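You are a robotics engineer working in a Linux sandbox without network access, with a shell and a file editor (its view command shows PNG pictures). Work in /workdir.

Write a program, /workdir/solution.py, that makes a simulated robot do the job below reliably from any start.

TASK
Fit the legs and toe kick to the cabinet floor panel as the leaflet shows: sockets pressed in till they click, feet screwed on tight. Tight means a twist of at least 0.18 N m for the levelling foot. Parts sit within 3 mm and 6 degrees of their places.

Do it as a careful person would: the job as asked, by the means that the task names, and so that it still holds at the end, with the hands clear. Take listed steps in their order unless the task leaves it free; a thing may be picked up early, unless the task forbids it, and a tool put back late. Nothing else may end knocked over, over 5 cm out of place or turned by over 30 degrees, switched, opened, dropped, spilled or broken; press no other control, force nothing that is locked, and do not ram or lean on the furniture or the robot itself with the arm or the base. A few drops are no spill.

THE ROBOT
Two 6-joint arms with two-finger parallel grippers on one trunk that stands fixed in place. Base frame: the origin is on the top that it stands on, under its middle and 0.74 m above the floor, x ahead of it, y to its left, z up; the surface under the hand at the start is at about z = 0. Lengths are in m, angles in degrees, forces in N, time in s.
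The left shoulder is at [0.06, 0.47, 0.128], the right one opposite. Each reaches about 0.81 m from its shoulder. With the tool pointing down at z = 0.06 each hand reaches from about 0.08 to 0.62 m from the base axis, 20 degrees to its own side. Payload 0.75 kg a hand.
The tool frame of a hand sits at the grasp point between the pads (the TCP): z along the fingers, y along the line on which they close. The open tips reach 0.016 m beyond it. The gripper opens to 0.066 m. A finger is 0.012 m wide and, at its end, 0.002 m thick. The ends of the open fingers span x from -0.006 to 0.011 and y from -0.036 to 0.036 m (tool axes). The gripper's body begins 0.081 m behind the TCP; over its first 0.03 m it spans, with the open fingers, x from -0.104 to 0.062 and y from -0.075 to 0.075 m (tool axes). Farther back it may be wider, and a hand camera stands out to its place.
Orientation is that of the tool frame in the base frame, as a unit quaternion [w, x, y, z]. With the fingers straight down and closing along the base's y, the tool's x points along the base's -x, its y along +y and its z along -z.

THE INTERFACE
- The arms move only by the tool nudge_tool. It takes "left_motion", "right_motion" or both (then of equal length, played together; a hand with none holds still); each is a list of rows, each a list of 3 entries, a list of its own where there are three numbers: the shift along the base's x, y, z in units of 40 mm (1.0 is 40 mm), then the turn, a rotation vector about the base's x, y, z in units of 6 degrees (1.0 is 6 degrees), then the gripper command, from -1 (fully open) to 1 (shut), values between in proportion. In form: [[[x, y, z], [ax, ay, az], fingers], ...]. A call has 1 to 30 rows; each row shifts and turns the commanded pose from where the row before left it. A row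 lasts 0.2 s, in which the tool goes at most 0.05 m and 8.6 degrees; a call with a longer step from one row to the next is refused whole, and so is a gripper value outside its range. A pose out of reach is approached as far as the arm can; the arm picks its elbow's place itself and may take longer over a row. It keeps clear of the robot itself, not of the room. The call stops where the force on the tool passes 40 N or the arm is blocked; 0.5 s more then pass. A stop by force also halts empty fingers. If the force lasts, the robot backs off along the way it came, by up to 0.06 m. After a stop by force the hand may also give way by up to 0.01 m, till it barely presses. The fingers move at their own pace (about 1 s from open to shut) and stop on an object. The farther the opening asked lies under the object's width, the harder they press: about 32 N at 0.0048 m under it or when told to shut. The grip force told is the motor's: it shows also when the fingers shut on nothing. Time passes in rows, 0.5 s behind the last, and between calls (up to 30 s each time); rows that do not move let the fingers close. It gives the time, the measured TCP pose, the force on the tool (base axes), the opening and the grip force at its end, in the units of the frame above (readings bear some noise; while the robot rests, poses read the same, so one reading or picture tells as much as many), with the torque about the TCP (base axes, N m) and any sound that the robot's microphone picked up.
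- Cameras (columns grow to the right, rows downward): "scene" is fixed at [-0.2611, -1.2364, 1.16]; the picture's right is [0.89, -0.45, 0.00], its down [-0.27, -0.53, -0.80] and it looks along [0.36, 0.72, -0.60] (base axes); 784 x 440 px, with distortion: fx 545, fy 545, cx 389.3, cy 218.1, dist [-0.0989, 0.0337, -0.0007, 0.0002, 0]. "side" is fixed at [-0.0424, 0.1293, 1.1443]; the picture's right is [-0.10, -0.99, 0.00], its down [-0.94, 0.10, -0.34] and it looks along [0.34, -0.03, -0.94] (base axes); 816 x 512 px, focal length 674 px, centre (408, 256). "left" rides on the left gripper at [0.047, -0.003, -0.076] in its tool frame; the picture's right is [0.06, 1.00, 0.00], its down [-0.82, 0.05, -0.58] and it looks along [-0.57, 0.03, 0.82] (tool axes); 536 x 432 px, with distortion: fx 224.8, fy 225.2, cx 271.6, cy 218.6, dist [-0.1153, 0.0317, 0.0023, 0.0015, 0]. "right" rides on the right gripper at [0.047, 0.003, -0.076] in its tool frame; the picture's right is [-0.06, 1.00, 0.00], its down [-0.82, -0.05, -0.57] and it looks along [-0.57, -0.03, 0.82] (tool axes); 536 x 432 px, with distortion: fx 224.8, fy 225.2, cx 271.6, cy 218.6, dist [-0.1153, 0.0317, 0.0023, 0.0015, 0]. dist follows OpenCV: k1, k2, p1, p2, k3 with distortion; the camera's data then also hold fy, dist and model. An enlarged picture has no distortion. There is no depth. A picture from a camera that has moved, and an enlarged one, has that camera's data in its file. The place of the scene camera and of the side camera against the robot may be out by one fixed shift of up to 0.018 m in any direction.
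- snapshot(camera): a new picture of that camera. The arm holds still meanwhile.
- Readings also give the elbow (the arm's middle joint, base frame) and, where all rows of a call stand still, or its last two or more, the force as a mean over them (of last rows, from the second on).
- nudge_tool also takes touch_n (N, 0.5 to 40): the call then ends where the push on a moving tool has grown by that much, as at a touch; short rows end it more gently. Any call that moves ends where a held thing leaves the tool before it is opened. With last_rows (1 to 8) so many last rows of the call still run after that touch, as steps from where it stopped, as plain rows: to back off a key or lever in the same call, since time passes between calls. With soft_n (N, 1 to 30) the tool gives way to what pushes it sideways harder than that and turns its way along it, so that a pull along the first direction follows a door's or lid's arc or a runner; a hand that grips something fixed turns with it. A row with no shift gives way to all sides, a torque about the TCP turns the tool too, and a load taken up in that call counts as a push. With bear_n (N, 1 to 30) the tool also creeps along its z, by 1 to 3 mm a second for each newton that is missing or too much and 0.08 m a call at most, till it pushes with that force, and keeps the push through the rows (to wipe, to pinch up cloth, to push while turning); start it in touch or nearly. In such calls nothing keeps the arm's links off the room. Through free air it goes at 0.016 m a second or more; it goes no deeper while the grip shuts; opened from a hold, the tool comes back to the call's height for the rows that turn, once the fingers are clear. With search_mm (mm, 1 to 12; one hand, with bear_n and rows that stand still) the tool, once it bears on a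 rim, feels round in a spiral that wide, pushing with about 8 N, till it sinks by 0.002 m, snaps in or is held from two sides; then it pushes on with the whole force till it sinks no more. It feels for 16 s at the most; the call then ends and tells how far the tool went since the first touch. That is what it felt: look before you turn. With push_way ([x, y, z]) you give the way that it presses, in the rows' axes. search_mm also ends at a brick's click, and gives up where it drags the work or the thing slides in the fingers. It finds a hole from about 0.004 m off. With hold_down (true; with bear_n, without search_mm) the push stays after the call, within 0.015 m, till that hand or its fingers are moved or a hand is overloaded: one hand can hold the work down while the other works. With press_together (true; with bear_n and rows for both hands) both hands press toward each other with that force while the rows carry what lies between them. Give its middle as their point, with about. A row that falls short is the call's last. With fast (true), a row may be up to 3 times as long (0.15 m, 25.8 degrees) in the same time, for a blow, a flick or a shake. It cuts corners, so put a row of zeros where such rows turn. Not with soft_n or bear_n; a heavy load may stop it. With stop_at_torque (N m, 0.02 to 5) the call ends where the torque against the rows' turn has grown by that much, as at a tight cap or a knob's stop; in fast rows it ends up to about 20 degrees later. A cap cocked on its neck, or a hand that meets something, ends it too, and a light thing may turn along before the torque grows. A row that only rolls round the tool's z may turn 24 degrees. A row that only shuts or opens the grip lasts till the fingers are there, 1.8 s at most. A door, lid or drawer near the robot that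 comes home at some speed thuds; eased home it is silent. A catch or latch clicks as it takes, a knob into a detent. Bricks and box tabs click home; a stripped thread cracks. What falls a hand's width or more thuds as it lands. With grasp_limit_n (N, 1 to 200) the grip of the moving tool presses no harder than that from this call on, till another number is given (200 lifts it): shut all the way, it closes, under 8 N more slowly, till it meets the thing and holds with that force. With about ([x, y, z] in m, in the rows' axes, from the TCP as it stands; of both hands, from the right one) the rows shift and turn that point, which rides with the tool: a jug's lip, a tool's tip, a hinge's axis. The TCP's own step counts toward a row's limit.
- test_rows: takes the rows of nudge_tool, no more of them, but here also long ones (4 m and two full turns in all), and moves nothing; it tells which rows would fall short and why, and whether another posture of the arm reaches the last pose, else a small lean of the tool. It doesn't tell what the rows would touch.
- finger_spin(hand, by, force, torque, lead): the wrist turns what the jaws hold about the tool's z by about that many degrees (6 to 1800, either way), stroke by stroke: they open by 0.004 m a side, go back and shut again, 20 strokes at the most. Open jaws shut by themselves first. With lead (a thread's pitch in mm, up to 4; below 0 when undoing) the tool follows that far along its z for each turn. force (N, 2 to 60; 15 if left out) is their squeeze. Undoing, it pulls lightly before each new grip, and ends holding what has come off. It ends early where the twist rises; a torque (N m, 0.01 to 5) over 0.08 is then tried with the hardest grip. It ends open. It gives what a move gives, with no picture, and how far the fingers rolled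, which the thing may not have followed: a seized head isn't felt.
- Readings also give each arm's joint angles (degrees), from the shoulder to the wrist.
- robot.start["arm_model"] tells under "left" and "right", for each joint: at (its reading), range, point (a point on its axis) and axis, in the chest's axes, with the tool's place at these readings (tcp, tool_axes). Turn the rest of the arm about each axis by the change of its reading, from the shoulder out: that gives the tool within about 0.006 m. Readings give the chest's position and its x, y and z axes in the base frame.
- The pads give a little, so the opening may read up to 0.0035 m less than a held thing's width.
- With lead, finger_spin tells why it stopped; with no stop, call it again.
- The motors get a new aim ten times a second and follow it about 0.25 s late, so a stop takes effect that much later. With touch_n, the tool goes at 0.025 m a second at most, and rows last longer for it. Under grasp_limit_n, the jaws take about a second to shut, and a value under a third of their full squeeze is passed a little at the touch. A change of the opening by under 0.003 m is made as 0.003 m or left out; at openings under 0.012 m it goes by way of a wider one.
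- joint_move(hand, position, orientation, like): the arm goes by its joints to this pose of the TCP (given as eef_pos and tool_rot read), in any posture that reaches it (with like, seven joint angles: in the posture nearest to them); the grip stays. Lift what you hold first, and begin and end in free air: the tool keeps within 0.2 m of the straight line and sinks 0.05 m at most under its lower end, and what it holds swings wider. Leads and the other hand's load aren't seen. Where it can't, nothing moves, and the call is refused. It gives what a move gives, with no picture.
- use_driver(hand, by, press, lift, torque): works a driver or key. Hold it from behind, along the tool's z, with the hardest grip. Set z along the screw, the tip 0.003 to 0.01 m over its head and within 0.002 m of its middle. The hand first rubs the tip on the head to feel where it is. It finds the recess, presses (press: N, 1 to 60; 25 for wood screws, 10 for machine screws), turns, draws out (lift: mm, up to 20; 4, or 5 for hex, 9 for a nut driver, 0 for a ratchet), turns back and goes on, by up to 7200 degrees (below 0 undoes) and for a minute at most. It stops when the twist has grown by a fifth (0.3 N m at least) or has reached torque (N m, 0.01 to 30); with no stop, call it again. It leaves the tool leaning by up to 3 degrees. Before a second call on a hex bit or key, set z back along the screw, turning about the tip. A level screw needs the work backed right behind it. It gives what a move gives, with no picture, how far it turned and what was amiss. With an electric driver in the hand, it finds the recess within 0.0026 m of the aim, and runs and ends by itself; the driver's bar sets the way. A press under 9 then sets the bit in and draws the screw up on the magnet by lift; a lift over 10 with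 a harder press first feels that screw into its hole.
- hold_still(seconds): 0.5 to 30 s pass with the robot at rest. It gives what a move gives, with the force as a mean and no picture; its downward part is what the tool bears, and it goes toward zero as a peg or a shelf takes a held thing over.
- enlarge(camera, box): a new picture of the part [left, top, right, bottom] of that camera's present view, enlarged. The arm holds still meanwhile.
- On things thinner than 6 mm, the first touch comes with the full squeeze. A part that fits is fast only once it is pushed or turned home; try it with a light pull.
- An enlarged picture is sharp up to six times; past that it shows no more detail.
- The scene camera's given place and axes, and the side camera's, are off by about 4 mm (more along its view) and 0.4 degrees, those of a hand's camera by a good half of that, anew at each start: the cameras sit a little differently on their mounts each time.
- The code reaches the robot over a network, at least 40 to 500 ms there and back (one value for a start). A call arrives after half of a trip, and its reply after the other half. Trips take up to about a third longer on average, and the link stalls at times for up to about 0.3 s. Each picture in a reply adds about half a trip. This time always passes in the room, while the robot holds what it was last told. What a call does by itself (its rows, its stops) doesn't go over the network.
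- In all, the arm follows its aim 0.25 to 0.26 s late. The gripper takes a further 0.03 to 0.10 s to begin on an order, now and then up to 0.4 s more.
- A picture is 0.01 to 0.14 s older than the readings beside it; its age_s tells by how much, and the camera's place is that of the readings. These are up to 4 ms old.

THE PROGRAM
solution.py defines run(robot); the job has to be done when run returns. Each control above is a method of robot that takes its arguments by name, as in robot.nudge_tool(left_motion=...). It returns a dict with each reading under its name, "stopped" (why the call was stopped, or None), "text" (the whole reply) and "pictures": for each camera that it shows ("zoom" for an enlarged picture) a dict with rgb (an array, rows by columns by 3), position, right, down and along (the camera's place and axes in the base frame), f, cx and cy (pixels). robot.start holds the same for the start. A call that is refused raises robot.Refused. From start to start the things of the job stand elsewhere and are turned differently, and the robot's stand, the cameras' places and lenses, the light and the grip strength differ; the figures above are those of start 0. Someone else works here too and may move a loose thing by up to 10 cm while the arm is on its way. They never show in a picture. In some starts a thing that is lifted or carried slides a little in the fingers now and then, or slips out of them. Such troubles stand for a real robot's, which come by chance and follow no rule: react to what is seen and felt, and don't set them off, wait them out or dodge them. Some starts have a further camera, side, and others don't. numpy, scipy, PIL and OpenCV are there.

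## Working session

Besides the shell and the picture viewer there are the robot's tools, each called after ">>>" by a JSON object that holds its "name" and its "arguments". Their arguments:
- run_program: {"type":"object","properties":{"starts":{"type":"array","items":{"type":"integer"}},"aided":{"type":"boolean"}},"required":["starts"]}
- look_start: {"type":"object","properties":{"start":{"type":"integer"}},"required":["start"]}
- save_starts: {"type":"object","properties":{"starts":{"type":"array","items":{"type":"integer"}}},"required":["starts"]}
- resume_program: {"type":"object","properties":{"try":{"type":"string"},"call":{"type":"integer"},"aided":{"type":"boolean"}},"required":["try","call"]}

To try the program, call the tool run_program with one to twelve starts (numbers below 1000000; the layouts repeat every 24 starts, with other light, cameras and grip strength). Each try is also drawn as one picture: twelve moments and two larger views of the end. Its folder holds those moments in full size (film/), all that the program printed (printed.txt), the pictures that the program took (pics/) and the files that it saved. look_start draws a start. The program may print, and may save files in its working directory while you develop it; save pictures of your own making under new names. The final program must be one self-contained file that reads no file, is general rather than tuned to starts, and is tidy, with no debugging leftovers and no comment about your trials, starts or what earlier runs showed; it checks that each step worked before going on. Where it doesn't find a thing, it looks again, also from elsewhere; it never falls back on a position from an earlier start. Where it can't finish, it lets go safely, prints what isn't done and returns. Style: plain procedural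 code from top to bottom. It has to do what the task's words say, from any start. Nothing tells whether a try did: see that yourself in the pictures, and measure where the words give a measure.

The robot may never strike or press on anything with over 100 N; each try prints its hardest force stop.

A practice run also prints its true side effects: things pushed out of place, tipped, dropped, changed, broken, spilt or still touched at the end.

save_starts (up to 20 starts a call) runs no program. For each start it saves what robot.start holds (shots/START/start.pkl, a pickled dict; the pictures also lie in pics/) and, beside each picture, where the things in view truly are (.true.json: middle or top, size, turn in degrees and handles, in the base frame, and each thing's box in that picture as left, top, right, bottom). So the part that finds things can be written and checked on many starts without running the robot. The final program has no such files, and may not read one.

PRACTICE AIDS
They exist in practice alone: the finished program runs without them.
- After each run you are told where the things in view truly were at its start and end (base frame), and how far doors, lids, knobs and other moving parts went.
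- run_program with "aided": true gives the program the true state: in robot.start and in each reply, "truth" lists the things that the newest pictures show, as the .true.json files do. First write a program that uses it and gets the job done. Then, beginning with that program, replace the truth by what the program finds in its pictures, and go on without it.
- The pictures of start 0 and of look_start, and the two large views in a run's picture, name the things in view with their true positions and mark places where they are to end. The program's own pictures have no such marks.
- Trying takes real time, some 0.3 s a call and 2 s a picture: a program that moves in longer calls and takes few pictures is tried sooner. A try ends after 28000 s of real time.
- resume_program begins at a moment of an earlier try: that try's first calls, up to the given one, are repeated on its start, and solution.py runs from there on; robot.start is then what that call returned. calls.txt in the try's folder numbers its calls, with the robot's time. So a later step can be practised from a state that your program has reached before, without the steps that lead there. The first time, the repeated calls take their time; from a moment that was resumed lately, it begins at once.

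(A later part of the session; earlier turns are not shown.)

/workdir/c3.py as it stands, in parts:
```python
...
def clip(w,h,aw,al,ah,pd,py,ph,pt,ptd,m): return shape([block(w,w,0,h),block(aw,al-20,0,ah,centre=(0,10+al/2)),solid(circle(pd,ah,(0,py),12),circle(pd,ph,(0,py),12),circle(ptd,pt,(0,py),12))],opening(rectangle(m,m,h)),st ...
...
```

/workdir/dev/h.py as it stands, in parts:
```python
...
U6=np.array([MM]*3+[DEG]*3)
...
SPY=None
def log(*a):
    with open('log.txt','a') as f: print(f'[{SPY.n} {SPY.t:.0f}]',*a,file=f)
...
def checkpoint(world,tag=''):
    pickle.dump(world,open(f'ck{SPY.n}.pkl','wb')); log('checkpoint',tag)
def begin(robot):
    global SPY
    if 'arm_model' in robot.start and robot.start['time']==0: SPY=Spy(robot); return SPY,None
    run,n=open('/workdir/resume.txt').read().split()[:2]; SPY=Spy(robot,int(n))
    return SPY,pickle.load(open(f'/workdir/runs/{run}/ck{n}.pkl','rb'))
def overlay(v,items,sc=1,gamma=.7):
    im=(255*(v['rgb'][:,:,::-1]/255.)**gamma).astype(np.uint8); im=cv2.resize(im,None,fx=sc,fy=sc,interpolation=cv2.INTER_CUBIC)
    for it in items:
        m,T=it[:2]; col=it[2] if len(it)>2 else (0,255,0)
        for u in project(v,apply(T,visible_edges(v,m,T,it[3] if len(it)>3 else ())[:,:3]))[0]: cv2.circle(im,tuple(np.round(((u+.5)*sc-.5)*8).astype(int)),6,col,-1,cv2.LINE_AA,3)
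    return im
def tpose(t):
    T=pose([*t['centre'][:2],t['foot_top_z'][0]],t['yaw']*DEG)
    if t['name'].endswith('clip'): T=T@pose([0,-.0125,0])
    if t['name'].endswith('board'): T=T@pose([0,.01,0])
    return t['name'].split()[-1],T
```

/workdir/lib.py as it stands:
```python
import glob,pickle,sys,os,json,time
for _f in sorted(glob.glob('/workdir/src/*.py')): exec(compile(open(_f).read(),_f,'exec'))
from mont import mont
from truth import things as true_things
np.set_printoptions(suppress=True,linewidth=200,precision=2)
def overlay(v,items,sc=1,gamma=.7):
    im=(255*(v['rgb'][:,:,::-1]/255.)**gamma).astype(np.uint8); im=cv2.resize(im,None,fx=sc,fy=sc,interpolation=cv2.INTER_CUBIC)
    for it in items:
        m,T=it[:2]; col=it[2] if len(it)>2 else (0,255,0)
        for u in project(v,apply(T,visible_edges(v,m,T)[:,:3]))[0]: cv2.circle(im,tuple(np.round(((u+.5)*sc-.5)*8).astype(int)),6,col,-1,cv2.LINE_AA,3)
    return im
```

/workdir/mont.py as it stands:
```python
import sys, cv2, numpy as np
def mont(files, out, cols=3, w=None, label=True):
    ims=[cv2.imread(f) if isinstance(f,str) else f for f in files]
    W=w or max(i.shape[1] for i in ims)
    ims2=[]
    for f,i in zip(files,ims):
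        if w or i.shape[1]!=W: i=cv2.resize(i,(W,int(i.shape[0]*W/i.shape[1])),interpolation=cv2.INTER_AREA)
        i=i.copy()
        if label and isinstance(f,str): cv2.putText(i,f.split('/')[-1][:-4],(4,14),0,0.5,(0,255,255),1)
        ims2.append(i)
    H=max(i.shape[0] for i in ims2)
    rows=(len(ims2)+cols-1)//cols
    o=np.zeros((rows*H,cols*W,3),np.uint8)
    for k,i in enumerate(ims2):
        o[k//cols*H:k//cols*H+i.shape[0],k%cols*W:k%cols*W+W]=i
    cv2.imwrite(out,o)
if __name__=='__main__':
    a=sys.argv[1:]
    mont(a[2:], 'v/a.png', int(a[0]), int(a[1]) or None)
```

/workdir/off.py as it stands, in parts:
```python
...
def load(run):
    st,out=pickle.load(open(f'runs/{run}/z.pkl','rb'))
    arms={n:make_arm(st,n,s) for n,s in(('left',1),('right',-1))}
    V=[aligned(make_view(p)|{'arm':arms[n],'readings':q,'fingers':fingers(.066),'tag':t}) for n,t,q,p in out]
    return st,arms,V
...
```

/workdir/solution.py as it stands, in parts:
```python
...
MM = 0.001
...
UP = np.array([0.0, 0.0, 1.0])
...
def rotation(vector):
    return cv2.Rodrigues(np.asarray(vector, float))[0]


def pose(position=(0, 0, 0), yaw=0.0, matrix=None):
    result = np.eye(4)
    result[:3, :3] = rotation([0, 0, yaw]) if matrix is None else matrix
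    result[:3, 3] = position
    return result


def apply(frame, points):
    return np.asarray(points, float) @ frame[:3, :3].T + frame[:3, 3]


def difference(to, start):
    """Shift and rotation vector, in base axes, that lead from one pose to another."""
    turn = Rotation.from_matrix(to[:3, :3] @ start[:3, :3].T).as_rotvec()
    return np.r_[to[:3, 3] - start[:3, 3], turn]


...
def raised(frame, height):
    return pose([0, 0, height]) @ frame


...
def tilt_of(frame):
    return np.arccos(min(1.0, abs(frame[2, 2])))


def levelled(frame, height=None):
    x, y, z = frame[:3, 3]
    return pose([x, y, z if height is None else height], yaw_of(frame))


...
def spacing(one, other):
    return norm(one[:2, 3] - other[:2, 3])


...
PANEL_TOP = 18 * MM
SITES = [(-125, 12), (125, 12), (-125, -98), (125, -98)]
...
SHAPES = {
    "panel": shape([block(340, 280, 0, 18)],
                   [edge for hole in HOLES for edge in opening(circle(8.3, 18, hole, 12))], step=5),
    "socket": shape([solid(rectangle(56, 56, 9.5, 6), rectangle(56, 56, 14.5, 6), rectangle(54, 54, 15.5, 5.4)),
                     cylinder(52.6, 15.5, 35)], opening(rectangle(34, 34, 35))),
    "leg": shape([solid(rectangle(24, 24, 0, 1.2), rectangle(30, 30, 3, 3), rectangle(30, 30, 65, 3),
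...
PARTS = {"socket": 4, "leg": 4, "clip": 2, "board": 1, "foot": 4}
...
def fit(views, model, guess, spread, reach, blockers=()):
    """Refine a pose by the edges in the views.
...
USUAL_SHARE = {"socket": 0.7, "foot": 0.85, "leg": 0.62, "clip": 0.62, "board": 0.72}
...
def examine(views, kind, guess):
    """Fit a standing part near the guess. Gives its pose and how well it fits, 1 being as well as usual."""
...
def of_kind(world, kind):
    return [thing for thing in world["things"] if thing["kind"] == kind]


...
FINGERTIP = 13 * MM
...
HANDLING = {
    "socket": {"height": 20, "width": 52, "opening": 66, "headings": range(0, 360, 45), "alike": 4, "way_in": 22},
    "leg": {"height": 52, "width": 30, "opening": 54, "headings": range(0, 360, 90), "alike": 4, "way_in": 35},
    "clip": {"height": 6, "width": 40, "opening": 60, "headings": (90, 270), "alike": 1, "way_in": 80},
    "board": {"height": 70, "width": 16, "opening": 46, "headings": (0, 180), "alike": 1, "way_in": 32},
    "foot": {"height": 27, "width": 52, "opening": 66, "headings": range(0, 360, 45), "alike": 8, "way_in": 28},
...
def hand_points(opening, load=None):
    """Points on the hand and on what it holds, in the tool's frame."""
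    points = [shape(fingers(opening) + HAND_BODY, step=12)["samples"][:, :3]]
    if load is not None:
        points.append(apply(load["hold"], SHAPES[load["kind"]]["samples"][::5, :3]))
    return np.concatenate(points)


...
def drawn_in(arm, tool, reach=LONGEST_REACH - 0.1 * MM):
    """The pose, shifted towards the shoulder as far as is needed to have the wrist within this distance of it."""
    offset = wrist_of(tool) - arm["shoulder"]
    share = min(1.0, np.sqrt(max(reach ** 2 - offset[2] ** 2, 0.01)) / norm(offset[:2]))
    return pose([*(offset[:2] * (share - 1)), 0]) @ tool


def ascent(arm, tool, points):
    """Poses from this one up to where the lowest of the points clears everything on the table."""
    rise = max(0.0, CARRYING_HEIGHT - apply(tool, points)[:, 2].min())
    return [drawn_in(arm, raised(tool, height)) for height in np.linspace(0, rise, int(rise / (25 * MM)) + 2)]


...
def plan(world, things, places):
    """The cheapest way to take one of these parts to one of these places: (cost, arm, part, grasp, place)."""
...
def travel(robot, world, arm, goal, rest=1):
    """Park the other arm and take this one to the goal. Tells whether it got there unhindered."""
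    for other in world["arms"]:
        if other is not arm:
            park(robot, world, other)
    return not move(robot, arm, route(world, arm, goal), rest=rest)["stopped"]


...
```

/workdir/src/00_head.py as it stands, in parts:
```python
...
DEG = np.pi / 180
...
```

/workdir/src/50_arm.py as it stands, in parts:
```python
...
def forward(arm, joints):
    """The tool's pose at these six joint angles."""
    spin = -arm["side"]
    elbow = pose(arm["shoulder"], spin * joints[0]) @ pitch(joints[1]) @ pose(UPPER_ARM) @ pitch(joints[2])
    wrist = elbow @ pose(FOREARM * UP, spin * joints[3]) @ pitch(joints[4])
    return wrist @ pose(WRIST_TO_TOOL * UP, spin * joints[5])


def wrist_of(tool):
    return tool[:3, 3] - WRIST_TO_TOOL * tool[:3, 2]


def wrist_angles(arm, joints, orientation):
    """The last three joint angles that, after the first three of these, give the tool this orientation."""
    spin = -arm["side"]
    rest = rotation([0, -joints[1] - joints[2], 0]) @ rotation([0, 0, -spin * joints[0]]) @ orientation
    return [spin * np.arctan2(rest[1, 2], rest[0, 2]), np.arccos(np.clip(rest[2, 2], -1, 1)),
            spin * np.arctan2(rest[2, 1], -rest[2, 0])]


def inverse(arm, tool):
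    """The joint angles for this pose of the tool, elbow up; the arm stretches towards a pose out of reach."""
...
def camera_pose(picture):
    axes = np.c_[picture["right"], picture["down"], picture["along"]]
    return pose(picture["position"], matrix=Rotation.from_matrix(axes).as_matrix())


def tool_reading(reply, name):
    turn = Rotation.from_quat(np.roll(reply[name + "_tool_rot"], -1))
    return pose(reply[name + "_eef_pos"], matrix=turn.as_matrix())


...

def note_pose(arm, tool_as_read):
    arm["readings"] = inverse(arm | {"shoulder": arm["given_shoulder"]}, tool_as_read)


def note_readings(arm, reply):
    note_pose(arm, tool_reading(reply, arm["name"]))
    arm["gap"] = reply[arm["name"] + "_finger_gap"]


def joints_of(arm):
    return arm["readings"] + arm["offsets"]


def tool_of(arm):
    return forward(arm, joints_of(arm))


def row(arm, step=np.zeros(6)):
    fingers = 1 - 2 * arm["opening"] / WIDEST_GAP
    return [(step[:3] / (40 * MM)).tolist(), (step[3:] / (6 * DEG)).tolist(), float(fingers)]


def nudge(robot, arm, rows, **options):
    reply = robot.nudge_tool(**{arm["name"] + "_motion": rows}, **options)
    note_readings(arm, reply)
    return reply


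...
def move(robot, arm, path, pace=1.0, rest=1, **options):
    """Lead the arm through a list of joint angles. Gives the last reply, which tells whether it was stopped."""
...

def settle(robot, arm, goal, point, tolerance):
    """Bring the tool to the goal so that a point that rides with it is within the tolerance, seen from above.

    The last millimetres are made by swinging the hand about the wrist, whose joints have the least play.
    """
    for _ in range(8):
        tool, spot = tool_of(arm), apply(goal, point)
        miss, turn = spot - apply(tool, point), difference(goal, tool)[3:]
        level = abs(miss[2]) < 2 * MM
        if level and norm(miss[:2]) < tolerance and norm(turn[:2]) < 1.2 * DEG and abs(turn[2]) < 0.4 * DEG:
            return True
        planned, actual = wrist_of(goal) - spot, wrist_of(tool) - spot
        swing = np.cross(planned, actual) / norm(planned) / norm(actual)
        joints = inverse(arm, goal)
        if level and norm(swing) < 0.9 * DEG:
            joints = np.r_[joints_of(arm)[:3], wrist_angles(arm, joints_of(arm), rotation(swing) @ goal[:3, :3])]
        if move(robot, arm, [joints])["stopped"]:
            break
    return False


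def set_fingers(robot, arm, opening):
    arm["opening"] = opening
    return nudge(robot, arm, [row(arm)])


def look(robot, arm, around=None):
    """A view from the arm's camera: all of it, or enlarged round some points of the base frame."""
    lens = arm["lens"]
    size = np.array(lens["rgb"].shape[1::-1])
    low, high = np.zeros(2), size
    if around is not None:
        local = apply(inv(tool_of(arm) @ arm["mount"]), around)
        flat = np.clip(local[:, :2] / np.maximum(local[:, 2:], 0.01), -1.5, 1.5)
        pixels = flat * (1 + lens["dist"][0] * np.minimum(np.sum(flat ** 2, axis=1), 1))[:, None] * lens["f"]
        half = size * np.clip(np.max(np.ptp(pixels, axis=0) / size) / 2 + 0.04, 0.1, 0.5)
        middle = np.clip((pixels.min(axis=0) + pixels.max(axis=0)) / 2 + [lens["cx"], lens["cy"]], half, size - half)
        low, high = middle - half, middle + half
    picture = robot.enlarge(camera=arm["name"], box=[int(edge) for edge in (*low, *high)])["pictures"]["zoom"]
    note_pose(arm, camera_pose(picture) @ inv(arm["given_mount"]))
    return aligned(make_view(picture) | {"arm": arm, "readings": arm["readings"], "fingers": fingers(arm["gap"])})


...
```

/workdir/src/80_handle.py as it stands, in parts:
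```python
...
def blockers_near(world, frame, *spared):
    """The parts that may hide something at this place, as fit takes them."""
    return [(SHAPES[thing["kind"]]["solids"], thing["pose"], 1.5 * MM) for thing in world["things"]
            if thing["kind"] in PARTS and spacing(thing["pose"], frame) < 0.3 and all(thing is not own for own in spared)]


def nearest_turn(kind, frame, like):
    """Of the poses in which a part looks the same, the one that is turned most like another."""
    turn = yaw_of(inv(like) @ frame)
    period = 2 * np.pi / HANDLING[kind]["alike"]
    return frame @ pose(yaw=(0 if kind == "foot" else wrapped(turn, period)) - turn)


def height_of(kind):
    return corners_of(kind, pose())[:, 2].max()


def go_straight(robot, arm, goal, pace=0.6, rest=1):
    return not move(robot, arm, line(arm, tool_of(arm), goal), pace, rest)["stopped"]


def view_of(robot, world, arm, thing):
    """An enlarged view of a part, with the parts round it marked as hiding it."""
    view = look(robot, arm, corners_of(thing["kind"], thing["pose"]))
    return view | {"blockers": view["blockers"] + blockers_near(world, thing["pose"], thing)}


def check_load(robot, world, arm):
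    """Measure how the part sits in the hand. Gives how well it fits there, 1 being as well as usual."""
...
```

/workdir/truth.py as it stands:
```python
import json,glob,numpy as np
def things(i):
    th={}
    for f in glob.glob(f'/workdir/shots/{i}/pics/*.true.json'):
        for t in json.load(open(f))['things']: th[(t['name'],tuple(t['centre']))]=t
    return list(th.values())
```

```bash
cd /workdir && cat > k3.py <<'E'
from lib import *
nom,D=pickle.load(open('runs/013_start12/k.pkl','rb'))
for i,a in enumerate(nom):
    J=np.array([np.delete(d[i][4],2) for d in D]); Q=np.array([d[i][1] for d in D])/DEG; C=np.array([d[i][0] for d in D])/DEG
    print((J-Q).mean(0),(J-Q).std(0))
    for n in range(0,30): print(n,C[n]-C[0],J[n]-J[0],Q[n]-Q[0])
    break
st=pickle.load(open('runs/011_start12/z.pkl','rb'))[0]
print(st['left_tool_rot'],st['left_eef_pos'],st['left_joint angles'],st['pictures']['left']['position'],st['pictures']['left']['right'])
E
python k3.py
```

```text
[ 0.    0.02 -0.02 -0.    0.05 -0.05] [0.04 0.05 0.07 0.06 0.07 0.06]
0 [0. 0. 0. 0. 0. 0.] [0. 0. 0. 0. 0. 0.] [0. 0. 0. 0. 0. 0.]
1 [0.15 0.15 0.15 0.15 0.15 0.15] [ 0.1  0.3 -0.1  0.   0.3  0. ] [ 0.15  0.25  0.   -0.16  0.31  0.02]
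2 [0.3 0.3 0.3 0.3 0.3 0.3] [ 0.3  0.3 -0.1  0.   0.6  0.1] [ 0.41  0.38 -0.14 -0.18  0.66  0.06]
3 [0.45 0.45 0.45 0.45 0.45 0.45] [ 0.3  0.4 -0.2  0.2  0.6  0.1] [ 0.4   0.3  -0.02  0.05  0.53  0.03]
4 [0.6 0.6 0.6 0.6 0.6 0.6] [ 0.5  0.7 -0.2  0.5  0.9  0.3] [ 0.55  0.71 -0.1   0.23  0.9   0.28]
5 [0.75 0.75 0.75 0.75 0.75 0.75] [ 0.5  1.  -0.2  0.7  1.2  0.3] [ 0.56  1.02 -0.09  0.54  1.18  0.16]
6 [0.9 0.9 0.9 0.9 0.9 0.9] [ 0.7  1.1 -0.2  0.7  1.   0.5] [0.76 0.96 0.02 0.56 0.89 0.36]
7 [1.05 1.05 1.05 1.05 1.05 1.05] [ 1.   1.2 -0.2  0.9  1.3  0.6] [ 0.99  1.17 -0.15  0.76  1.33  0.57]
8 [0.9 0.9 0.9 0.9 0.9 0.9] [ 1.   1.2 -0.1  0.9  1.4  0.6] [ 1.04  1.15 -0.1   0.64  1.4   0.64]
9 [0.75 0.75 0.75 0.75 0.75 0.75] [ 1.   1.2 -0.1  0.9  1.3  0.6] [ 0.99  1.23 -0.22  0.75  1.45  0.58]
10 [0.6 0.6 0.6 0.6 0.6 0.6] [ 1.   1.2 -0.1  0.6  1.   0.6] [ 1.    1.14 -0.04  0.43  0.99  0.5 ]
11 [0.45 0.45 0.45 0.45 0.45 0.45] [ 0.9  1.2 -0.2  0.6  0.7  0.6] [ 0.97  1.14 -0.06  0.34  0.67  0.47]
12 [0.3 0.3 0.3 0.3 0.3 0.3] [ 0.7  1.2 -0.2  0.5  0.7  0.3] [ 0.66  1.12 -0.15  0.46  0.67  0.26]
13 [0.15 0.15 0.15 0.15 0.15 0.15] [ 0.6  1.2 -0.3  0.3  0.5  0.3] [ 0.61  1.11 -0.17  0.13  0.45  0.24]
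14 [0. 0. 0. 0. 0. 0.] [ 0.5  1.1 -0.7  0.   0.5  0.3] [ 0.56  1.11 -0.61 -0.19  0.53  0.21]
15 [-0.15 -0.15 -0.15 -0.15 -0.15 -0.15] [ 0.2  1.1 -0.8  0.   0.1  0. ] [ 0.27  1.15 -0.82 -0.27  0.23  0.04]
16 [-0.3 -0.3 -0.3 -0.3 -0.3 -0.3] [ 0.1  1.1 -0.9 -0.3  0.1 -0.4] [ 0.11  1.08 -0.77 -0.38  0.11 -0.47]
17 [-0.45 -0.45 -0.45 -0.45 -0.45 -0.45] [ 0.   1.  -1.  -0.3  0.1 -0.5] [ 0.01  1.   -0.9  -0.47  0.09 -0.57]
18 [-0.6 -0.6 -0.6 -0.6 -0.6 -0.6] [-0.1  0.9 -1.1 -0.6 -0.1 -0.6] [-0.09  0.92 -1.08 -0.67 -0.01 -0.65]
19 [-0.75 -0.75 -0.75 -0.75 -0.75 -0.75] [-0.2  0.9 -1.3 -0.9 -0.3 -0.7] [-0.12  0.84 -1.3  -1.08 -0.32 -0.65]
20 [-0.9 -0.9 -0.9 -0.9 -0.9 -0.9] [-0.5  0.8 -1.7 -0.9 -0.3 -1. ] [-0.43  0.81 -1.57 -1.05 -0.25 -1.09]
21 [-1.05 -1.05 -1.05 -1.05 -1.05 -1.05] [-0.5  0.6 -1.8 -1.1 -0.5 -1. ] [-0.48  0.54 -1.73 -1.21 -0.53 -1.12]
22 [-0.75 -0.75 -0.75 -0.75 -0.75 -0.75] [-0.5  0.5 -1.9 -0.9 -0.2 -1. ] [-0.48  0.57 -1.86 -1.02 -0.07 -1.14]
23 [-0.45 -0.45 -0.45 -0.45 -0.45 -0.45] [-0.5  0.5 -1.9 -0.7  0.1 -1. ] [-0.45  0.55 -1.81 -0.92  0.13 -1.12]
24 [-0.15 -0.15 -0.15 -0.15 -0.15 -0.15] [-0.3  0.5 -1.6 -0.2  0.1 -0.9] [-0.25  0.52 -1.46 -0.38  0.1  -0.95]
25 [0.15 0.15 0.15 0.15 0.15 0.15] [ 0.   0.6 -0.9  0.1  0.4 -0.6] [ 0.03  0.49 -0.76 -0.    0.39 -0.69]
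26 [0.45 0.45 0.45 0.45 0.45 0.45] [ 0.2  0.6 -0.8  0.3  0.5  0. ] [ 0.23  0.59 -0.75  0.19  0.64 -0.03]
27 [0.75 0.75 0.75 0.75 0.75 0.75] [ 0.7  0.9 -0.5  0.5  0.7  0.5] [ 0.72  0.87 -0.47  0.37  0.89  0.44]
28 [1.05 1.05 1.05 1.05 1.05 1.05] [ 1.   1.3 -0.4  0.8  1.1  0.8] [ 1.08  1.28 -0.33  0.55  1.15  0.79]
29 [1.35 1.35 1.35 1.35 1.35 1.35] [1.3 1.6 0.  1.  1.7 1.1] [1.36 1.56 0.13 0.83 1.69 1.05]
[-0.007, 0.003, 1.0, 0.009] [0.3341, 0.1122, 0.2105] [52.5, 19.4, 0.0, 66.9, 0.0, 95.0, 52.2] [0.29 0.11 0.29] [-0.05  1.    0.02]
```

```bash
cd /workdir && cat > build.py <<'E'
import glob,sys,re
s=''.join(open(f).read() for f in sorted(glob.glob('/workdir/src/*.py')))
if sys.argv[1:]==['final']:
    s=''.join(l for l in s.splitlines(True) if not l.rstrip().endswith('#dbg'))
else:
    for f in sys.argv[1:]: s+='\n\n'+open(f).read()
compile(s,'solution.py','exec')
open('/workdir/solution.py','w').write(s)
E
python - <<'E'
s=open('/workdir/src/50_arm.py').read()
s=s.replace('''def note_readings(arm, reply):
    note_pose(arm, tool_reading(reply, arm["name"]))
    arm["gap"] = reply[arm["name"] + "_finger_gap"]
''','''def note_readings(arm, reply):
    """Take the joint angles from a reply, and refine them by the tool's position, which reads more finely."""
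    name, nominal = arm["name"], arm | {"shoulder": arm["given_shoulder"]}
    joints = np.delete(reply[name + "_joint angles"], 2) * DEG
    tool = forward(nominal, joints)
    slopes = np.array([forward(nominal, joints + 1e-4 * unit)[:3, 3] - tool[:3, 3] for unit in np.eye(6)]) / 1e-4
    miss = reply[name + "_eef_pos"] - tool[:3, 3]
    arm["readings"] = joints + slopes @ np.linalg.solve(slopes.T @ slopes + 0.15 ** 2 * np.eye(3), miss)
    arm["gap"] = reply[name + "_finger_gap"]
''')
s=s.replace('''def note_pose(arm, tool_as_read):
    arm["readings"] = inverse(arm | {"shoulder": arm["given_shoulder"]}, tool_as_read)


''','')
s=s.replace('''    note_pose(arm, camera_pose(picture) @ inv(arm["given_mount"]))
''','''    arm["readings"] = inverse(arm | {"shoulder": arm["given_shoulder"]}, camera_pose(picture) @ inv(arm["given_mount"]))
''')
s=s.replace('''    note_readings(arm, reply)
    return reply
''','''    note_readings(arm, reply)
    if reply["stopped"]:
        arm["play"] = np.zeros(6)
    return reply
''')
a=s.index('def settle('); b=s.index('def set_fingers')
s=s[:a]+'''def swung(arm, goal, point):
    """Joint angles that bring a point of the tool to where the goal has it by the wrist alone, which has the least play."""
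    spot = apply(goal, point)
    planned, actual = wrist_of(goal) - spot, wrist_of(tool_of(arm)) - spot
    swing = np.cross(planned, actual) / norm(planned) / norm(actual)
    return np.r_[joints_of(arm)[:3], wrist_angles(arm, joints_of(arm), rotation(swing) @ goal[:3, :3])], norm(swing)


def settle(robot, arm, goal, point, tolerance):
    """Bring the tool to the goal so that a point that rides with it is within the tolerance, seen from above."""
    for _ in range(6):
        tool = tool_of(arm)
        miss, turn = apply(goal, point) - apply(tool, point), difference(goal, tool)[3:]
        log('    settle', miss / MM, turn / DEG, arm["play"] / DEG)  #dbg
        level = abs(miss[2]) < 2 * MM
        if level and norm(miss[:2]) < tolerance and norm(turn[:2]) < 1.2 * DEG and abs(turn[2]) < 0.6 * DEG:
            break
        joints, swing = swung(arm, goal, point)
        if move(robot, arm, [joints if level and swing < 0.9 * DEG else inverse(arm, goal)], rest=2)["stopped"]:
            return False
    return norm(apply(goal, point) - apply(tool_of(arm), point)) < 4 * MM


def urge(robot, arm, change):
    """Change the motors' aims by these angles. What the joints don't follow stays in their play, as a push."""
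    aim = arm["readings"] + arm["play"]
    step = difference(forward(arm, aim + change), forward(arm, aim))
    parts = int(max(norm(step[:3]) / (20 * MM), norm(step[3:]) / (4 * DEG))) + 1
    reply = nudge(robot, arm, [row(arm, step / parts)] * parts + [row(arm)] * 2)
    if not reply["stopped"]:
        arm["play"] = aim + change - arm["readings"]
    return reply


'''+s[b:]
open('/workdir/src/50_arm.py','w').write(s)
E
cat >> src/80_handle.py <<'E'


def take(robot, world, arm, thing, grasp):
    """Look at a part from above, go down to it and grip it. Tells whether it is in the hand."""
    kind, handling = thing["kind"], HANDLING[thing["kind"]]
    arm["opening"] = handling["opening"] * MM
    travel(robot, world, arm, raised(thing["pose"] @ grasp, height_of(kind) + (22 - handling["height"]) * MM), rest=2)
    frame, quality = examine([view_of(robot, world, arm, thing)], kind, thing["pose"])
    log('  seen', kind, round(quality, 2), rel(nearest_turn(kind, frame, thing["pose"]), thing["pose"]))  #dbg
    if quality < 0.65:
        return False
    thing["pose"] = levelled(nearest_turn(kind, frame, thing["pose"]))
    goal = thing["pose"] @ grasp
    go_straight(robot, arm, goal)
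    settle(robot, arm, goal, FINGERTIP * UP, 1.2 * MM)
    set_fingers(robot, arm, 0)
    log('  gap', round(arm["gap"] / MM, 1), rel(tool_of(arm), goal))  #dbg
    arm["load"], thing["hold"] = thing, inv(tool_of(arm)) @ thing["pose"]
    return True


def track_panel(robot, world, arm):
    """Look where the panel is now; what stands on it goes with it. Tells whether it was found."""
    panel, view = world["panel"], look(robot, arm)
    if arm["load"] is not None:
        arm["load"]["pose"] = tool_of(arm) @ arm["load"]["hold"]
    blockers = blockers_near(world, panel["pose"])
    for reach in (5 * MM, 15 * MM):
        frame, share, spread = fit([view], SHAPES["panel"], panel["pose"], [reach, reach, MM, 0.2 * DEG, 0.2 * DEG, 2 * DEG], reach, blockers)
        log('  panel', round(share, 2), rel(frame, panel["pose"]), np.sqrt(np.diag(spread)) / U6)  #dbg
        if share > 0.7:
            shift = levelled(frame, 0) @ inv(panel["pose"])
            for thing in world["things"]:
                if thing is panel or thing.get("site") is not None:
                    thing["pose"] = shift @ thing["pose"]
            return True
    return False


# ---------------------------------------------------------------- fitting the parts

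# For each part (mm and N): its height over the panel's top when it is home, how far above that it may first touch,
# from where on it is guided, and how hard it is pressed at most.
FITS = {
    "socket": {"seat": -9.5, "touch": 9.5, "guided": 7, "force": 36},
    "leg": {"seat": 6, "touch": 19.5, "guided": 13, "force": 30},
    "clip": {"seat": 25.5, "touch": 68.5, "guided": 43, "force": 16},
    "board": {"seat": 0, "touch": 17.5, "guided": 9, "force": 12},
    "foot": {"seat": 72, "touch": 22, "guided": 19.5, "force": 8},
}
LIGHT_TOUCH = 8
FEELING_ROUND = [np.zeros(2)] * 3 + [0.55 * MM * np.sqrt(k) * rotation(2.4 * k * UP)[:2, 0] for k in range(1, 15)]


def seat(world, kind, site):
    """The pose of a part that is home at this site."""
    x, y = (0, 69.3) if kind == "board" else SITES[site]
    return world["panel"]["pose"] @ pose([x * MM, y * MM, PANEL_TOP + FITS[kind]["seat"] * MM])


def insert(robot, arm, place):
    """Lead the held part straight down to its place, step by step, and press it home.

    Till it is guided it is only just set down and felt round its place. From there on the hand follows it and
    keeps upright. Gives the height at which it ended and whether it clicked.
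    """
    hold, rules = arm["load"]["hold"], FITS[arm["load"]["kind"]]
    force, misses, stalls, clicked, before = 0.0, 0, 0, False, np.inf
    while not clicked and misses < len(FEELING_ROUND) and stalls < 2:
        tool = tool_of(arm)
        x, y, z = (tool @ hold)[:3, 3]
        guided = z - place[2, 3] < rules["guided"] * MM
        limit = rules["force"] if guided else LIGHT_TOUCH
        advance = np.clip(limit - force, -3, 6 if guided else 3) * MM
        if guided:
            change = inverse(arm, pose([x, y, z - advance], matrix=place[:3, :3]) @ inv(hold)) - joints_of(arm)
        else:
            goal = pose([*(place[:2, 3] + FEELING_ROUND[misses]), z], matrix=place[:3, :3]) @ inv(hold)
            change = swung(arm, goal, hold[:3, 3])[0] + inverse(arm, raised(tool, -advance)) - 2 * joints_of(arm)
        reply = urge(robot, arm, change)
        force, clicked = reply[arm["name"] + "_mean force"][2], "snap" in reply["text"]
        stuck = z - (tool_of(arm) @ hold)[2, 3] < 0.4 * MM and force > limit - 4
        misses += stuck and not guided
        stalls += stuck and guided or bool(reply["stopped"]) or z < place[2, 3] - 4 * MM
        log('    in', rel(tool_of(arm) @ hold, place), np.array(reply[arm["name"] + "_mean force"]), arm["play"] / DEG)  #dbg
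    urge(robot, arm, -arm["play"])
    return (tool_of(arm) @ hold)[2, 3] - place[2, 3], clicked


def let_go(robot, world, arm):
    """Open the fingers, rise and look where the part has stayed. Gives how well it fits there."""
    thing = arm["load"]
    kind = thing["kind"]
    thing["pose"], arm["load"] = tool_of(arm) @ thing["hold"], None
    set_fingers(robot, arm, HANDLING[kind]["opening"] * MM)
    go_straight(robot, arm, drawn_in(arm, raised(tool_of(arm), height_of(kind) + (22 - HANDLING[kind]["height"]) * MM)), rest=2)
    view = view_of(robot, world, arm, thing)
    thing["pose"], share, _ = fit([view], SHAPES[kind], thing["pose"], [3 * MM] * 3 + [2 * DEG] * 3, 5 * MM)
    save(view, [(SHAPES[kind], thing["pose"])], 'after')  #dbg
    return share / USUAL_SHARE[kind]


def fit_part(robot, world, arm, site, like):
    """Carry the held part to a site and put it in."""
    thing = arm["load"]
    kind = thing["kind"]

    def place():
        return nearest_turn(kind, seat(world, kind, site), like)

    travel(robot, world, arm, ascent(arm, place() @ inv(thing["hold"]), hand_points(0, thing))[-1], rest=2)
    track_panel(robot, world, arm)
    go_straight(robot, arm, drawn_in(arm, raised(place(), (FITS[kind]["touch"] + 14) * MM) @ inv(thing["hold"])), rest=2)
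    before = thing["hold"]  #dbg
    quality, view = check_load(robot, world, arm)
    log('  load', round(quality, 2), rel(thing["hold"], before))  #dbg
    save(view, [(SHAPES[kind], thing["pose"])], 'held')  #dbg
    goal = raised(place(), (FITS[kind]["touch"] + 4) * MM) @ inv(thing["hold"])
    go_straight(robot, arm, goal)
    settle(robot, arm, goal, thing["hold"][:3, 3], 2 * MM)
    checkpoint(world, 'over')  #dbg
    if kind == "foot":
        return
    height, clicked = insert(robot, arm, place())
    quality = let_go(robot, world, arm)
    log('  result', round(height / MM, 1), clicked, round(quality, 2), rel(thing["pose"], place()), truth_near(thing["pose"], kind), truth_near(thing["pose"], 'panel'))  #dbg
    thing["site"] = site
E
cat > dev/e5.py <<'E'
def run(robot):
    robot,world=begin(robot)
    for kind in PARTS:
        while True:
            loose=[t for t in of_kind(world,kind) if t['site'] is None]
            free=[i for i in range(PARTS[kind]) if all(t['site']!=i for t in of_kind(world,kind))]
            if not loose: break
            n=HANDLING[kind]['alike']
            places=[seat(world,kind,i)@pose(yaw=k*2*np.pi/n) for i in free for k in range(n)]
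            p=plan(world,loose,places)
            if p[0]==np.inf: log('no plan',kind); return
            cost,arm,th,g,place=p; log('plan',kind,round(cost,2),arm['name'],round(tilt_of(g)/DEG),place[:3,3])
            if not take(robot,world,arm,th,g): return
            fit_part(robot,world,arm,min(free,key=lambda i:spacing(seat(world,kind,i),place)),place)
            if kind=='foot': return
            checkpoint(world,'done')
E
cat >> dev/h.py <<'E'
def rel(a,b): return difference(a,b)/U6
def truth_near(T,kind):
    c=[tpose(t)[1:]+(t,) for t in SPY.truth or () if t['name'].endswith(kind)]
    if not c: return None
    F,t=min(c,key=lambda x:spacing(x[0],T)); return t['centre'],t['yaw'],t['tilt'],t['foot_top_z']
def save(v,items,tag): cv2.imwrite(f'o{SPY.n:03d}_{tag}.png',overlay(v,items,1,.6))
E
python build.py dev/h.py dev/e5.py; echo "011_start12 68" > resume.txt
```

```text
(no output)
```

>>> {"name": "resume_program", "arguments": {"try": "011_start12", "call": 68, "aided": true}}

```text
start 12: the program ran to its end; ended at 494 s after 247 calls; force stops 2, the hardest at 40 N; side effects: none; picture: runs/015_start12/film.png
truly, at the start (base frame, m): cabinet floor panel middle [0.378, 0.046, 0.009], turned -89.0 degrees; square leg middle [0.119, -0.212, 0.044], turned -106.0 degrees; square leg middle [0.437, -0.233, 0.044], turned -72.0 degrees; square leg middle [0.18, -0.051, 0.044], turned 76.0 degrees; square leg middle [0.397, -0.179, 0.044], turned 0.0 degrees; toe kick clip middle [0.121, 0.148, 0.015], turned 148.0 degrees; toe kick clip middle [0.533, 0.318, 0.015], turned -27.0 degrees; toe kick board middle [0.38, 0.47, 0.056], turned 0.0 degrees; leg socket middle [0.054, 0.254, 0.018], turned -173.0 degrees;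 levelling foot middle [0.378, -0.378, 0.018], turned 25.0 degrees; leg socket middle [0.231, 0.279, 0.018], turned -86.0 degrees; levelling foot middle [0.204, -0.317, 0.018], turned -162.0 degrees; leg socket middle [0.373, 0.361, 0.018], turned 110.0 degrees; levelling foot middle [0.284, -0.195, 0.018], turned -101.0 degrees; leg socket middle [0.324, 0.577, 0.018], turned 115.0 degrees; levelling foot middle [0.579, -0.357, 0.018], turned -176.0 degrees
truly, at the end (base frame, m): cabinet floor panel middle [0.388, 0.023, 0.009], turned -88.0 degrees; square leg middle [0.286, -0.088, 0.088], turned -88.0 degrees; square leg middle [0.437, -0.233, 0.044], turned -72.0 degrees; square leg middle [0.273, 0.163, 0.091], turned 93.0 degrees; square leg middle [0.395, -0.083, 0.088], turned 2.0 degrees; toe kick clip middle [0.121, 0.148, 0.015], turned 148.0 degrees; toe kick clip middle [0.533, 0.318, 0.015], turned -27.0 degrees; toe kick board middle [0.38, 0.47, 0.056], turned 0.0 degrees; leg socket middle [0.295, -0.105, 0.027], turned -178.0 degrees; levelling foot middle [0.378, -0.378, 0.018], turned 25.0 degrees; leg socket middle [0.284, 0.145, 0.031], turned -88.0 degrees; levelling foot middle [0.204, -0.317, 0.018], turned -162.0 degrees; leg socket middle [0.395, 0.149, 0.027], turned 92.0 degrees; levelling foot middle [0.284, -0.195, 0.018], turned -101.0 degrees; leg socket middle [0.405, -0.101, 0.027], turned 92.0 degrees; levelling foot middle [0.579, -0.357, 0.018], turned -176.0 degrees
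```

```bash
cd /workdir && wc runs/015_start12/log.txt; head -95 runs/015_start12/log.txt | cut -c1-220
```

```text
  228  3995 22573 runs/015_start12/log.txt
[68 142] plan socket 0.0 left 0 [0.38 0.17 0.01]
[71 150]   seen socket 1.09 [ 0.3  -0.05  1.01  0.06  0.24 -0.37]
[72 151]     settle [ 0.43 -1.36 -0.39] [-0.09 -0.34 -0.2 ] [-0.08  0.55  0.38  0.01 -0.07  0.2 ]
[73 152]     settle [ 0.13 -0.64  0.88] [ 0.39 -0.19 -0.18] [ 0.08  0.48  0.17 -0.04  0.07 -0.14]
[74 154]   gap 51.8 [-0.13  1.77 -1.01 -0.21  0.16  0.  ]
[76 158]   panel 1.0 [-0.19  0.25  0.2  -0.    0.01  0.01] [0.25 0.21 0.48 0.16 0.18 0.1 ]
[78 161]   load 1.09 [ 0.53  1.68  0.17  0.23 -0.83  0.26]
[79 162]     settle [ 0.13 -2.77  0.77] [-0.13 -0.14  0.25] [ 0.3   0.55 -0.38 -0.08 -0.01  0.2 ]
[80 163]     settle [-0.    0.21  0.75] [ 0.36 -0.01 -0.16] [ 0.17  0.49 -0.27  0.09 -0.07 -0.17]
[80 163] checkpoint over
[81 164]     in [ 1.81 -2.72 11.72 -0.95 -0.37  0.06] [-2.99  2.98  1.76] [ 0.19  0.61 -0.04 -0.15  0.3  -0.11]
[82 165]     in [ 1.17 -2.37 10.9  -0.86 -0.25  0.04] [ 0.91 -0.32  2.95] [ 0.17  0.8   0.1  -0.36  0.59 -0.07]
[83 167]     in [-0.03 -1.48  9.48 -0.59  0.04  0.03] [ 1.05 -0.71  5.32] [ 0.15  0.92  0.24 -0.62  0.55 -0.  ]
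[84 168]     in [ 0.01 -1.3   9.37 -0.31 -0.2  -0.33] [ 2.54 -3.16  9.26] [-0.03  1.14  0.43 -0.52  0.36  0.1 ]
[85 169]     in [-0.12 -0.92  9.37 -0.05 -0.31 -0.38] [-0.73  0.54  5.36] [-0.14  1.03  0.34 -0.48  0.69  0.35]
[86 170]     in [ 0.33  0.38  7.79  0.17 -0.21 -0.01] [ 0.98 -1.45  6.6 ] [-0.03  1.06  0.52 -0.58  0.39  0.51]
[87 171]     in [ 0.23  0.2   7.18  0.1  -0.28 -0.03] [ 1.57 -1.21  8.91] [-0.05  1.18  0.48 -0.45  0.39  0.46]
[88 173]     in [ 0.22  0.21  7.09  0.11 -0.27  0.07] [ 2.04 -1.17  8.09] [-0.05  1.1   0.41 -0.37  0.55  0.35]
[89 174]     in [ 0.22  0.21  7.09  0.11 -0.27  0.07] [ 2.31 -1.29  7.8 ] [-0.05  1.09  0.41 -0.28  0.71  0.23]
[90 175]     in [ 0.29  0.15  7.06  0.07 -0.31  0.07] [ 3.25 -1.3   8.14] [-0.05  1.12  0.39 -0.06  0.6   0.06]
[91 176]     in [ 0.29  0.15  7.06  0.07 -0.31  0.07] [ 3.32 -1.45  7.76] [-0.05  1.11  0.38 -0.23  0.68  0.06]
[92 178]     in [ 0.29  0.15  7.06  0.07 -0.31  0.07] [-1.77  2.96  4.88] [-0.05  1.13  0.4   0.09  0.83 -0.16]
[93 179]     in [ 0.11  0.31  6.39  0.02 -0.25  0.05] [ 2.06 -1.26 11.54] [-0.01  1.36  0.52  0.03  0.19 -0.14]
[94 180]     in [ 0.01  0.15  5.24 -0.02 -0.28  0.03] [-1.38  1.72 17.9 ] [-0.13  1.93  0.63  0.23 -0.27 -0.38]
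[95 181]     in [ 0.24  0.28  4.34 -0.01 -0.29 -0.05] [-4.84  5.3  23.14] [-0.19  2.51  0.77  0.44 -0.76 -0.5 ]
[96 182]   call nudge_tool {} | heard: snap
[96 182]     in [ 0.1   0.25  0.43 -0.29  0.21  0.01] [-5.65  5.27 26.86] [-0.02  2.74  0.84  0.04 -1.02 -0.14]
[100 186]   result 0.8 True 1.07 [-0.01 -0.63  0.88 -0.34 -0.07  0.05] ([0.387, 0.171, 0.027], 92.0, 0, [0.009, 0.045]) ([0.378, 0.045, 0.009], -88.0, 0, [0.0, 0.018])
[100 186] checkpoint done
[100 186] plan socket 0.0 left 0 [0.27 0.17 0.01]
[102 192]   seen socket 1.16 [ 0.35 -0.01  1.11  0.07 -0.02 -0.14]
[103 193]     settle [-0.64 -1.09 -0.69] [0.05 0.32 0.35] [ 0.3   0.55  0.38  0.09 -0.07  0.05]
[104 194]     settle [ 0.69 -0.12 -0.27] [0.36 0.   0.05] [ 0.3   0.52  0.3  -0.08 -0.05  0.2 ]
[105 196]   gap 51.8 [-0.88  0.4  -0.05 -0.37 -0.01 -0.05]
[107 200]   panel 1.0 [-0.4  -0.55  0.45 -0.02 -0.03  0.06] [0.32 0.32 0.54 0.17 0.18 0.15]
[109 202]   load 1.06 [ 0.31 -0.07  0.02 -0.06 -0.7   0.08]
[110 204]     settle [-1.43 -3.26  1.27] [-0.34 -0.07 -0.17] [ 0.09  0.55 -0.38  0.09 -0.07 -0.08]
[111 205]     settle [-0.6   0.55  1.36] [ 0.71 -0.49 -0.13] [ 0.24  0.52 -0.36 -0.09  0.07 -0.05]
[111 205] checkpoint over
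[112 206]     in [ 1.75 -2.11 10.94 -0.97  0.3   0.04] [-2.91  3.19  1.44] [ 0.24  0.6  -0.07 -0.04  0.21 -0.11]
[113 207]     in [ 1.57 -2.02  9.96 -0.89  0.36  0.03] [-0.28  0.76  2.75] [ 0.23  0.77  0.14  0.01  0.41 -0.17]
[114 208]     in [ 1.44 -1.79  9.85 -0.88  0.36 -0.07] [-1.22  0.25  7.55] [ 0.23  1.1   0.31  0.04  0.52 -0.12]
[115 210]     in [ 0.69  0.05  9.   -0.26  0.79 -0.23] [-2.14  3.34  5.61] [0.29 0.88 0.54 0.1  0.32 0.15]
[116 211]     in [ 0.59 -0.19  8.06 -0.24  0.82 -0.25] [0.73 0.74 8.24] [0.26 0.99 0.71 0.27 0.1  0.28]
[117 212]     in [ 0.47  0.1   7.62 -0.16  0.87 -0.44] [-0.73  2.48  6.68] [0.27 0.9  0.68 0.37 0.24 0.67]
[118 213]     in [ 0.46  0.12  7.28 -0.12  0.9  -0.44] [-1.1   2.89  8.23] [0.27 0.97 0.8  0.51 0.05 1.04]
[119 214]     in [ 0.54  0.04  7.21 -0.13  0.89 -0.44] [-0.53  3.56  8.52] [0.28 0.93 0.79 0.64 0.15 1.42]
[120 216]     in [ 0.54  0.04  7.21 -0.12  0.89 -0.24] [2.11 0.76 6.86] [0.28 0.88 0.75 0.8  0.44 1.57]
[121 217]     in [ 0.52  0.02  7.21 -0.18  0.97 -0.12] [1.81 0.73 8.88] [0.33 1.   0.84 0.94 0.15 1.67]
[122 218]     in [ 0.46 -0.02  7.22 -0.16  0.99 -0.12] [1.9  0.97 7.57] [0.33 0.89 0.8  0.79 0.4  1.87]
[123 219]     in [ 0.43 -0.07  7.22 -0.19  0.98 -0.03] [ 4.41 -1.52  9.63] [0.32 0.95 0.81 1.18 0.56 1.69]
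[124 220]     in [ 0.37 -0.03  7.21 -0.22  1.04  0.06] [2.68 0.36 5.26] [0.36 0.78 0.67 1.05 0.64 1.74]
[125 222]     in [ 0.39 -0.06  7.14 -0.19  1.06  0.06] [0.3  2.48 8.61] [0.36 1.04 0.91 1.   0.49 1.71]
[126 223]     in [ 0.19 -0.06  7.09 -0.17  1.17  0.13] [1.08 2.84 6.68] [0.38 0.93 0.92 1.37 0.42 1.41]
[127 224]     in [ 0.19 -0.06  7.09 -0.17  1.17  0.13] [ 0.96  2.72 10.66] [0.38 1.07 1.01 0.97 0.11 1.49]
[128 225]     in [ 0.1  -0.15  7.1  -0.17  1.17  0.11] [ 3.6  -0.51  5.67] [0.37 0.79 0.81 1.24 0.98 1.24]
[129 226]     in [ 0.11 -0.16  7.13 -0.25  1.11  0.12] [ 5.63 -2.99 10.55] [0.37 1.1  0.9  1.34 0.31 1.06]
[130 228]     in [-0.09 -0.09  7.12 -0.3   1.21  0.13] [ 3.77 -2.94  5.48] [0.41 0.85 0.68 0.78 1.06 1.29]
[131 229]     in [-0.15 -0.14  7.12 -0.34  1.27  0.21] [ 5.11 -3.02  8.73] [0.45 1.11 0.87 1.22 0.67 0.88]
[132 230]     in [-0.15 -0.05  7.12 -0.33  1.28  0.21] [ 3.42 -1.16  9.2 ] [0.45 1.04 0.81 0.78 0.43 0.91]
[133 231]     in [-0.3   0.02  7.15 -0.28  1.32  0.21] [ 1.98 -0.2   4.13] [0.44 0.9  0.75 0.71 1.07 0.75]
[137 235]   result 7.2 False 1.13 [-0.1  -0.43  7.71 -0.13  0.81  0.22] ([0.276, 0.167, 0.033], -88.0, 1, [0.015, 0.052]) ([0.377, 0.045, 0.009], -88.0, 0, [0.0, 0.018])
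[137 235] checkpoint done
[137 235] plan socket 1.06 left 8 [ 0.28 -0.08  0.01]
[139 240]   seen socket 1.08 [ 0.25 -0.18  0.05 -0.06  0.04  0.03]
[140 242]     settle [-1.05 -1.83  3.4 ] [0.09 0.04 0.01] [ 0.3   0.55  0.38 -0.01 -0.07  0.2 ]
[141 243]     settle [-0.17  0.31 -1.52] [ 0.23 -0.01 -0.01] [ 0.3  -0.17 -0.34  0.09 -0.07  0.2 ]
[142 244]   gap 51.4 [-0.36 -0.4   2.13 -0.13  0.01 -0.1 ]
[144 250]   panel 1.0 [-0.74 -0.38 -0.    0.   -0.    0.23] [0.45 0.33 0.6  0.18 0.17 0.21]
[146 253]   load 1.19 [ 1.24 -0.17 -0.15  0.18 -0.7   0.23]
[147 254]     settle [ 0.49 -2.39  0.51] [-0.    0.25  0.6 ] [ 0.27  0.55 -0.38  0.07  0.07  0.2 ]
[148 255]     settle [-1.27  3.5  -0.02] [ 1.08  0.48 -0.22] [ 0.26  0.01  0.38  0.09 -0.03 -0.  ]
[149 256]     settle [-0.11  0.25  0.38] [ 0.29  0.16 -0.2 ] [ 0.28 -0.    0.38 -0.09  0.07 -0.2 ]
[149 256] checkpoint over
[150 258]     in [-0.53  1.99 10.44  0.28 -0.03  0.17] [-3.87  9.93 -0.15] [ 0.26  0.01  0.47  0.02 -0.53 -0.4 ]
[151 259]     in [ 0.46 -0.65  9.3  -0.36 -0.32 -0.  ] [ 0.95 -0.81  4.73] [ 0.25  0.05  0.69  0.09 -0.6  -0.4 ]
[152 260]     in [ 0.88 -0.43  6.04 -0.45 -0.37  0.07] [  5.75 -12.84   8.36] [ 0.29  0.2   0.34  0.14 -0.11 -0.4 ]
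[153 261]     in [ 0.84 -0.43  5.95 -0.48 -0.27  0.02] [-5.31 13.74  4.8 ] [ 0.26  1.15 -0.36  0.22  0.21 -0.44]
[154 263]     in [ 0.9  -0.44  5.22  0.04 -0.05 -0.02] [-7.75 19.73  9.2 ] [ 0.24  1.27  0.41  0.29 -0.72 -0.49]
[155 264]     in [ 1.1  -0.88  3.46 -0.15  0.08 -0.  ] [ 1.42 -2.44 17.01] [ 0.29  1.39  0.99  0.16 -1.3  -0.44]
[156 265]     in [ 1.25 -1.96  3.08 -0.47  0.05  0.04] [-0.65  1.7  20.01] [ 0.36  1.79  1.27 -0.07 -1.56 -0.41]
[157 266]     in [ 1.89 -3.19  2.87 -0.77 -0.2   0.11] [-1.14  3.8  22.99] [ 0.41  2.6   0.75 -0.18 -1.07 -0.43]
[158 267]     in [ 1.85 -3.75  2.76 -0.6  -0.12  0.06] [-9.07 22.44 23.15] [ 0.43  3.47  0.17 -0.3  -0.75 -0.45]
[159 268]     in [ 2.02 -4.39  2.38 -0.51 -0.17  0.  ] [-7.34 20.06 26.71] [ 0.44  4.18 -0.16 -0.34 -0.59 -0.43]
[160 270]   call nudge_tool {} | heard: snap stops so far: 1, the hardest at 40 N stopped in row 3 (left hand): the force on the tool passed its limit at 40 N (the readings are from after the stop); the commanded pose is
[160 270]     in [ 3.16 -4.45 -1.81 -0.07 -0.24 -0.21] [-10.49  27.87  25.97] [0. 0. 0. 0. 0. 0.]
[164 274]   result -1.8 True 1.26 [ 1.77 -4.99  0.76 -0.74  0.12  0.2 ] ([0.284, -0.087, 0.027], -178.0, 0, [0.009, 0.044]) ([0.378, 0.041, 0.009], -88.0, 0, [0.0, 0.018])
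[164 274] checkpoint done
[164 274] plan socket 8.25 left 24 [ 0.39 -0.08  0.01]
[167 282]   seen socket 1.03 [ 0.2   0.44  1.53  0.03  0.09 -0.33]
[168 284]     settle [-1.18  2.4   0.31] [0.11 0.14 0.79] [-0.06  0.55  0.38  0.09 -0.07 -0.2 ]
[169 285]     settle [-0.75  1.3   1.58] [-0.24 -0.36  0.16] [-0.3   0.46  0.38  0.08  0.04 -0.04]
[170 286]     settle [-0.09  1.    2.72] [-0.23 -0.64 -0.04] [-0.3   0.28  0.36 -0.04 -0.07  0.18]
[171 288]     settle [-0.55  0.72 -0.86] [-0.09 -0.09 -0.25] [-0.3  -0.31  0.38  0.09  0.07 -0.2 ]
[172 289]   gap 51.8 [ 0.48 -0.29  0.85  0.32 -0.09 -0.08]
```

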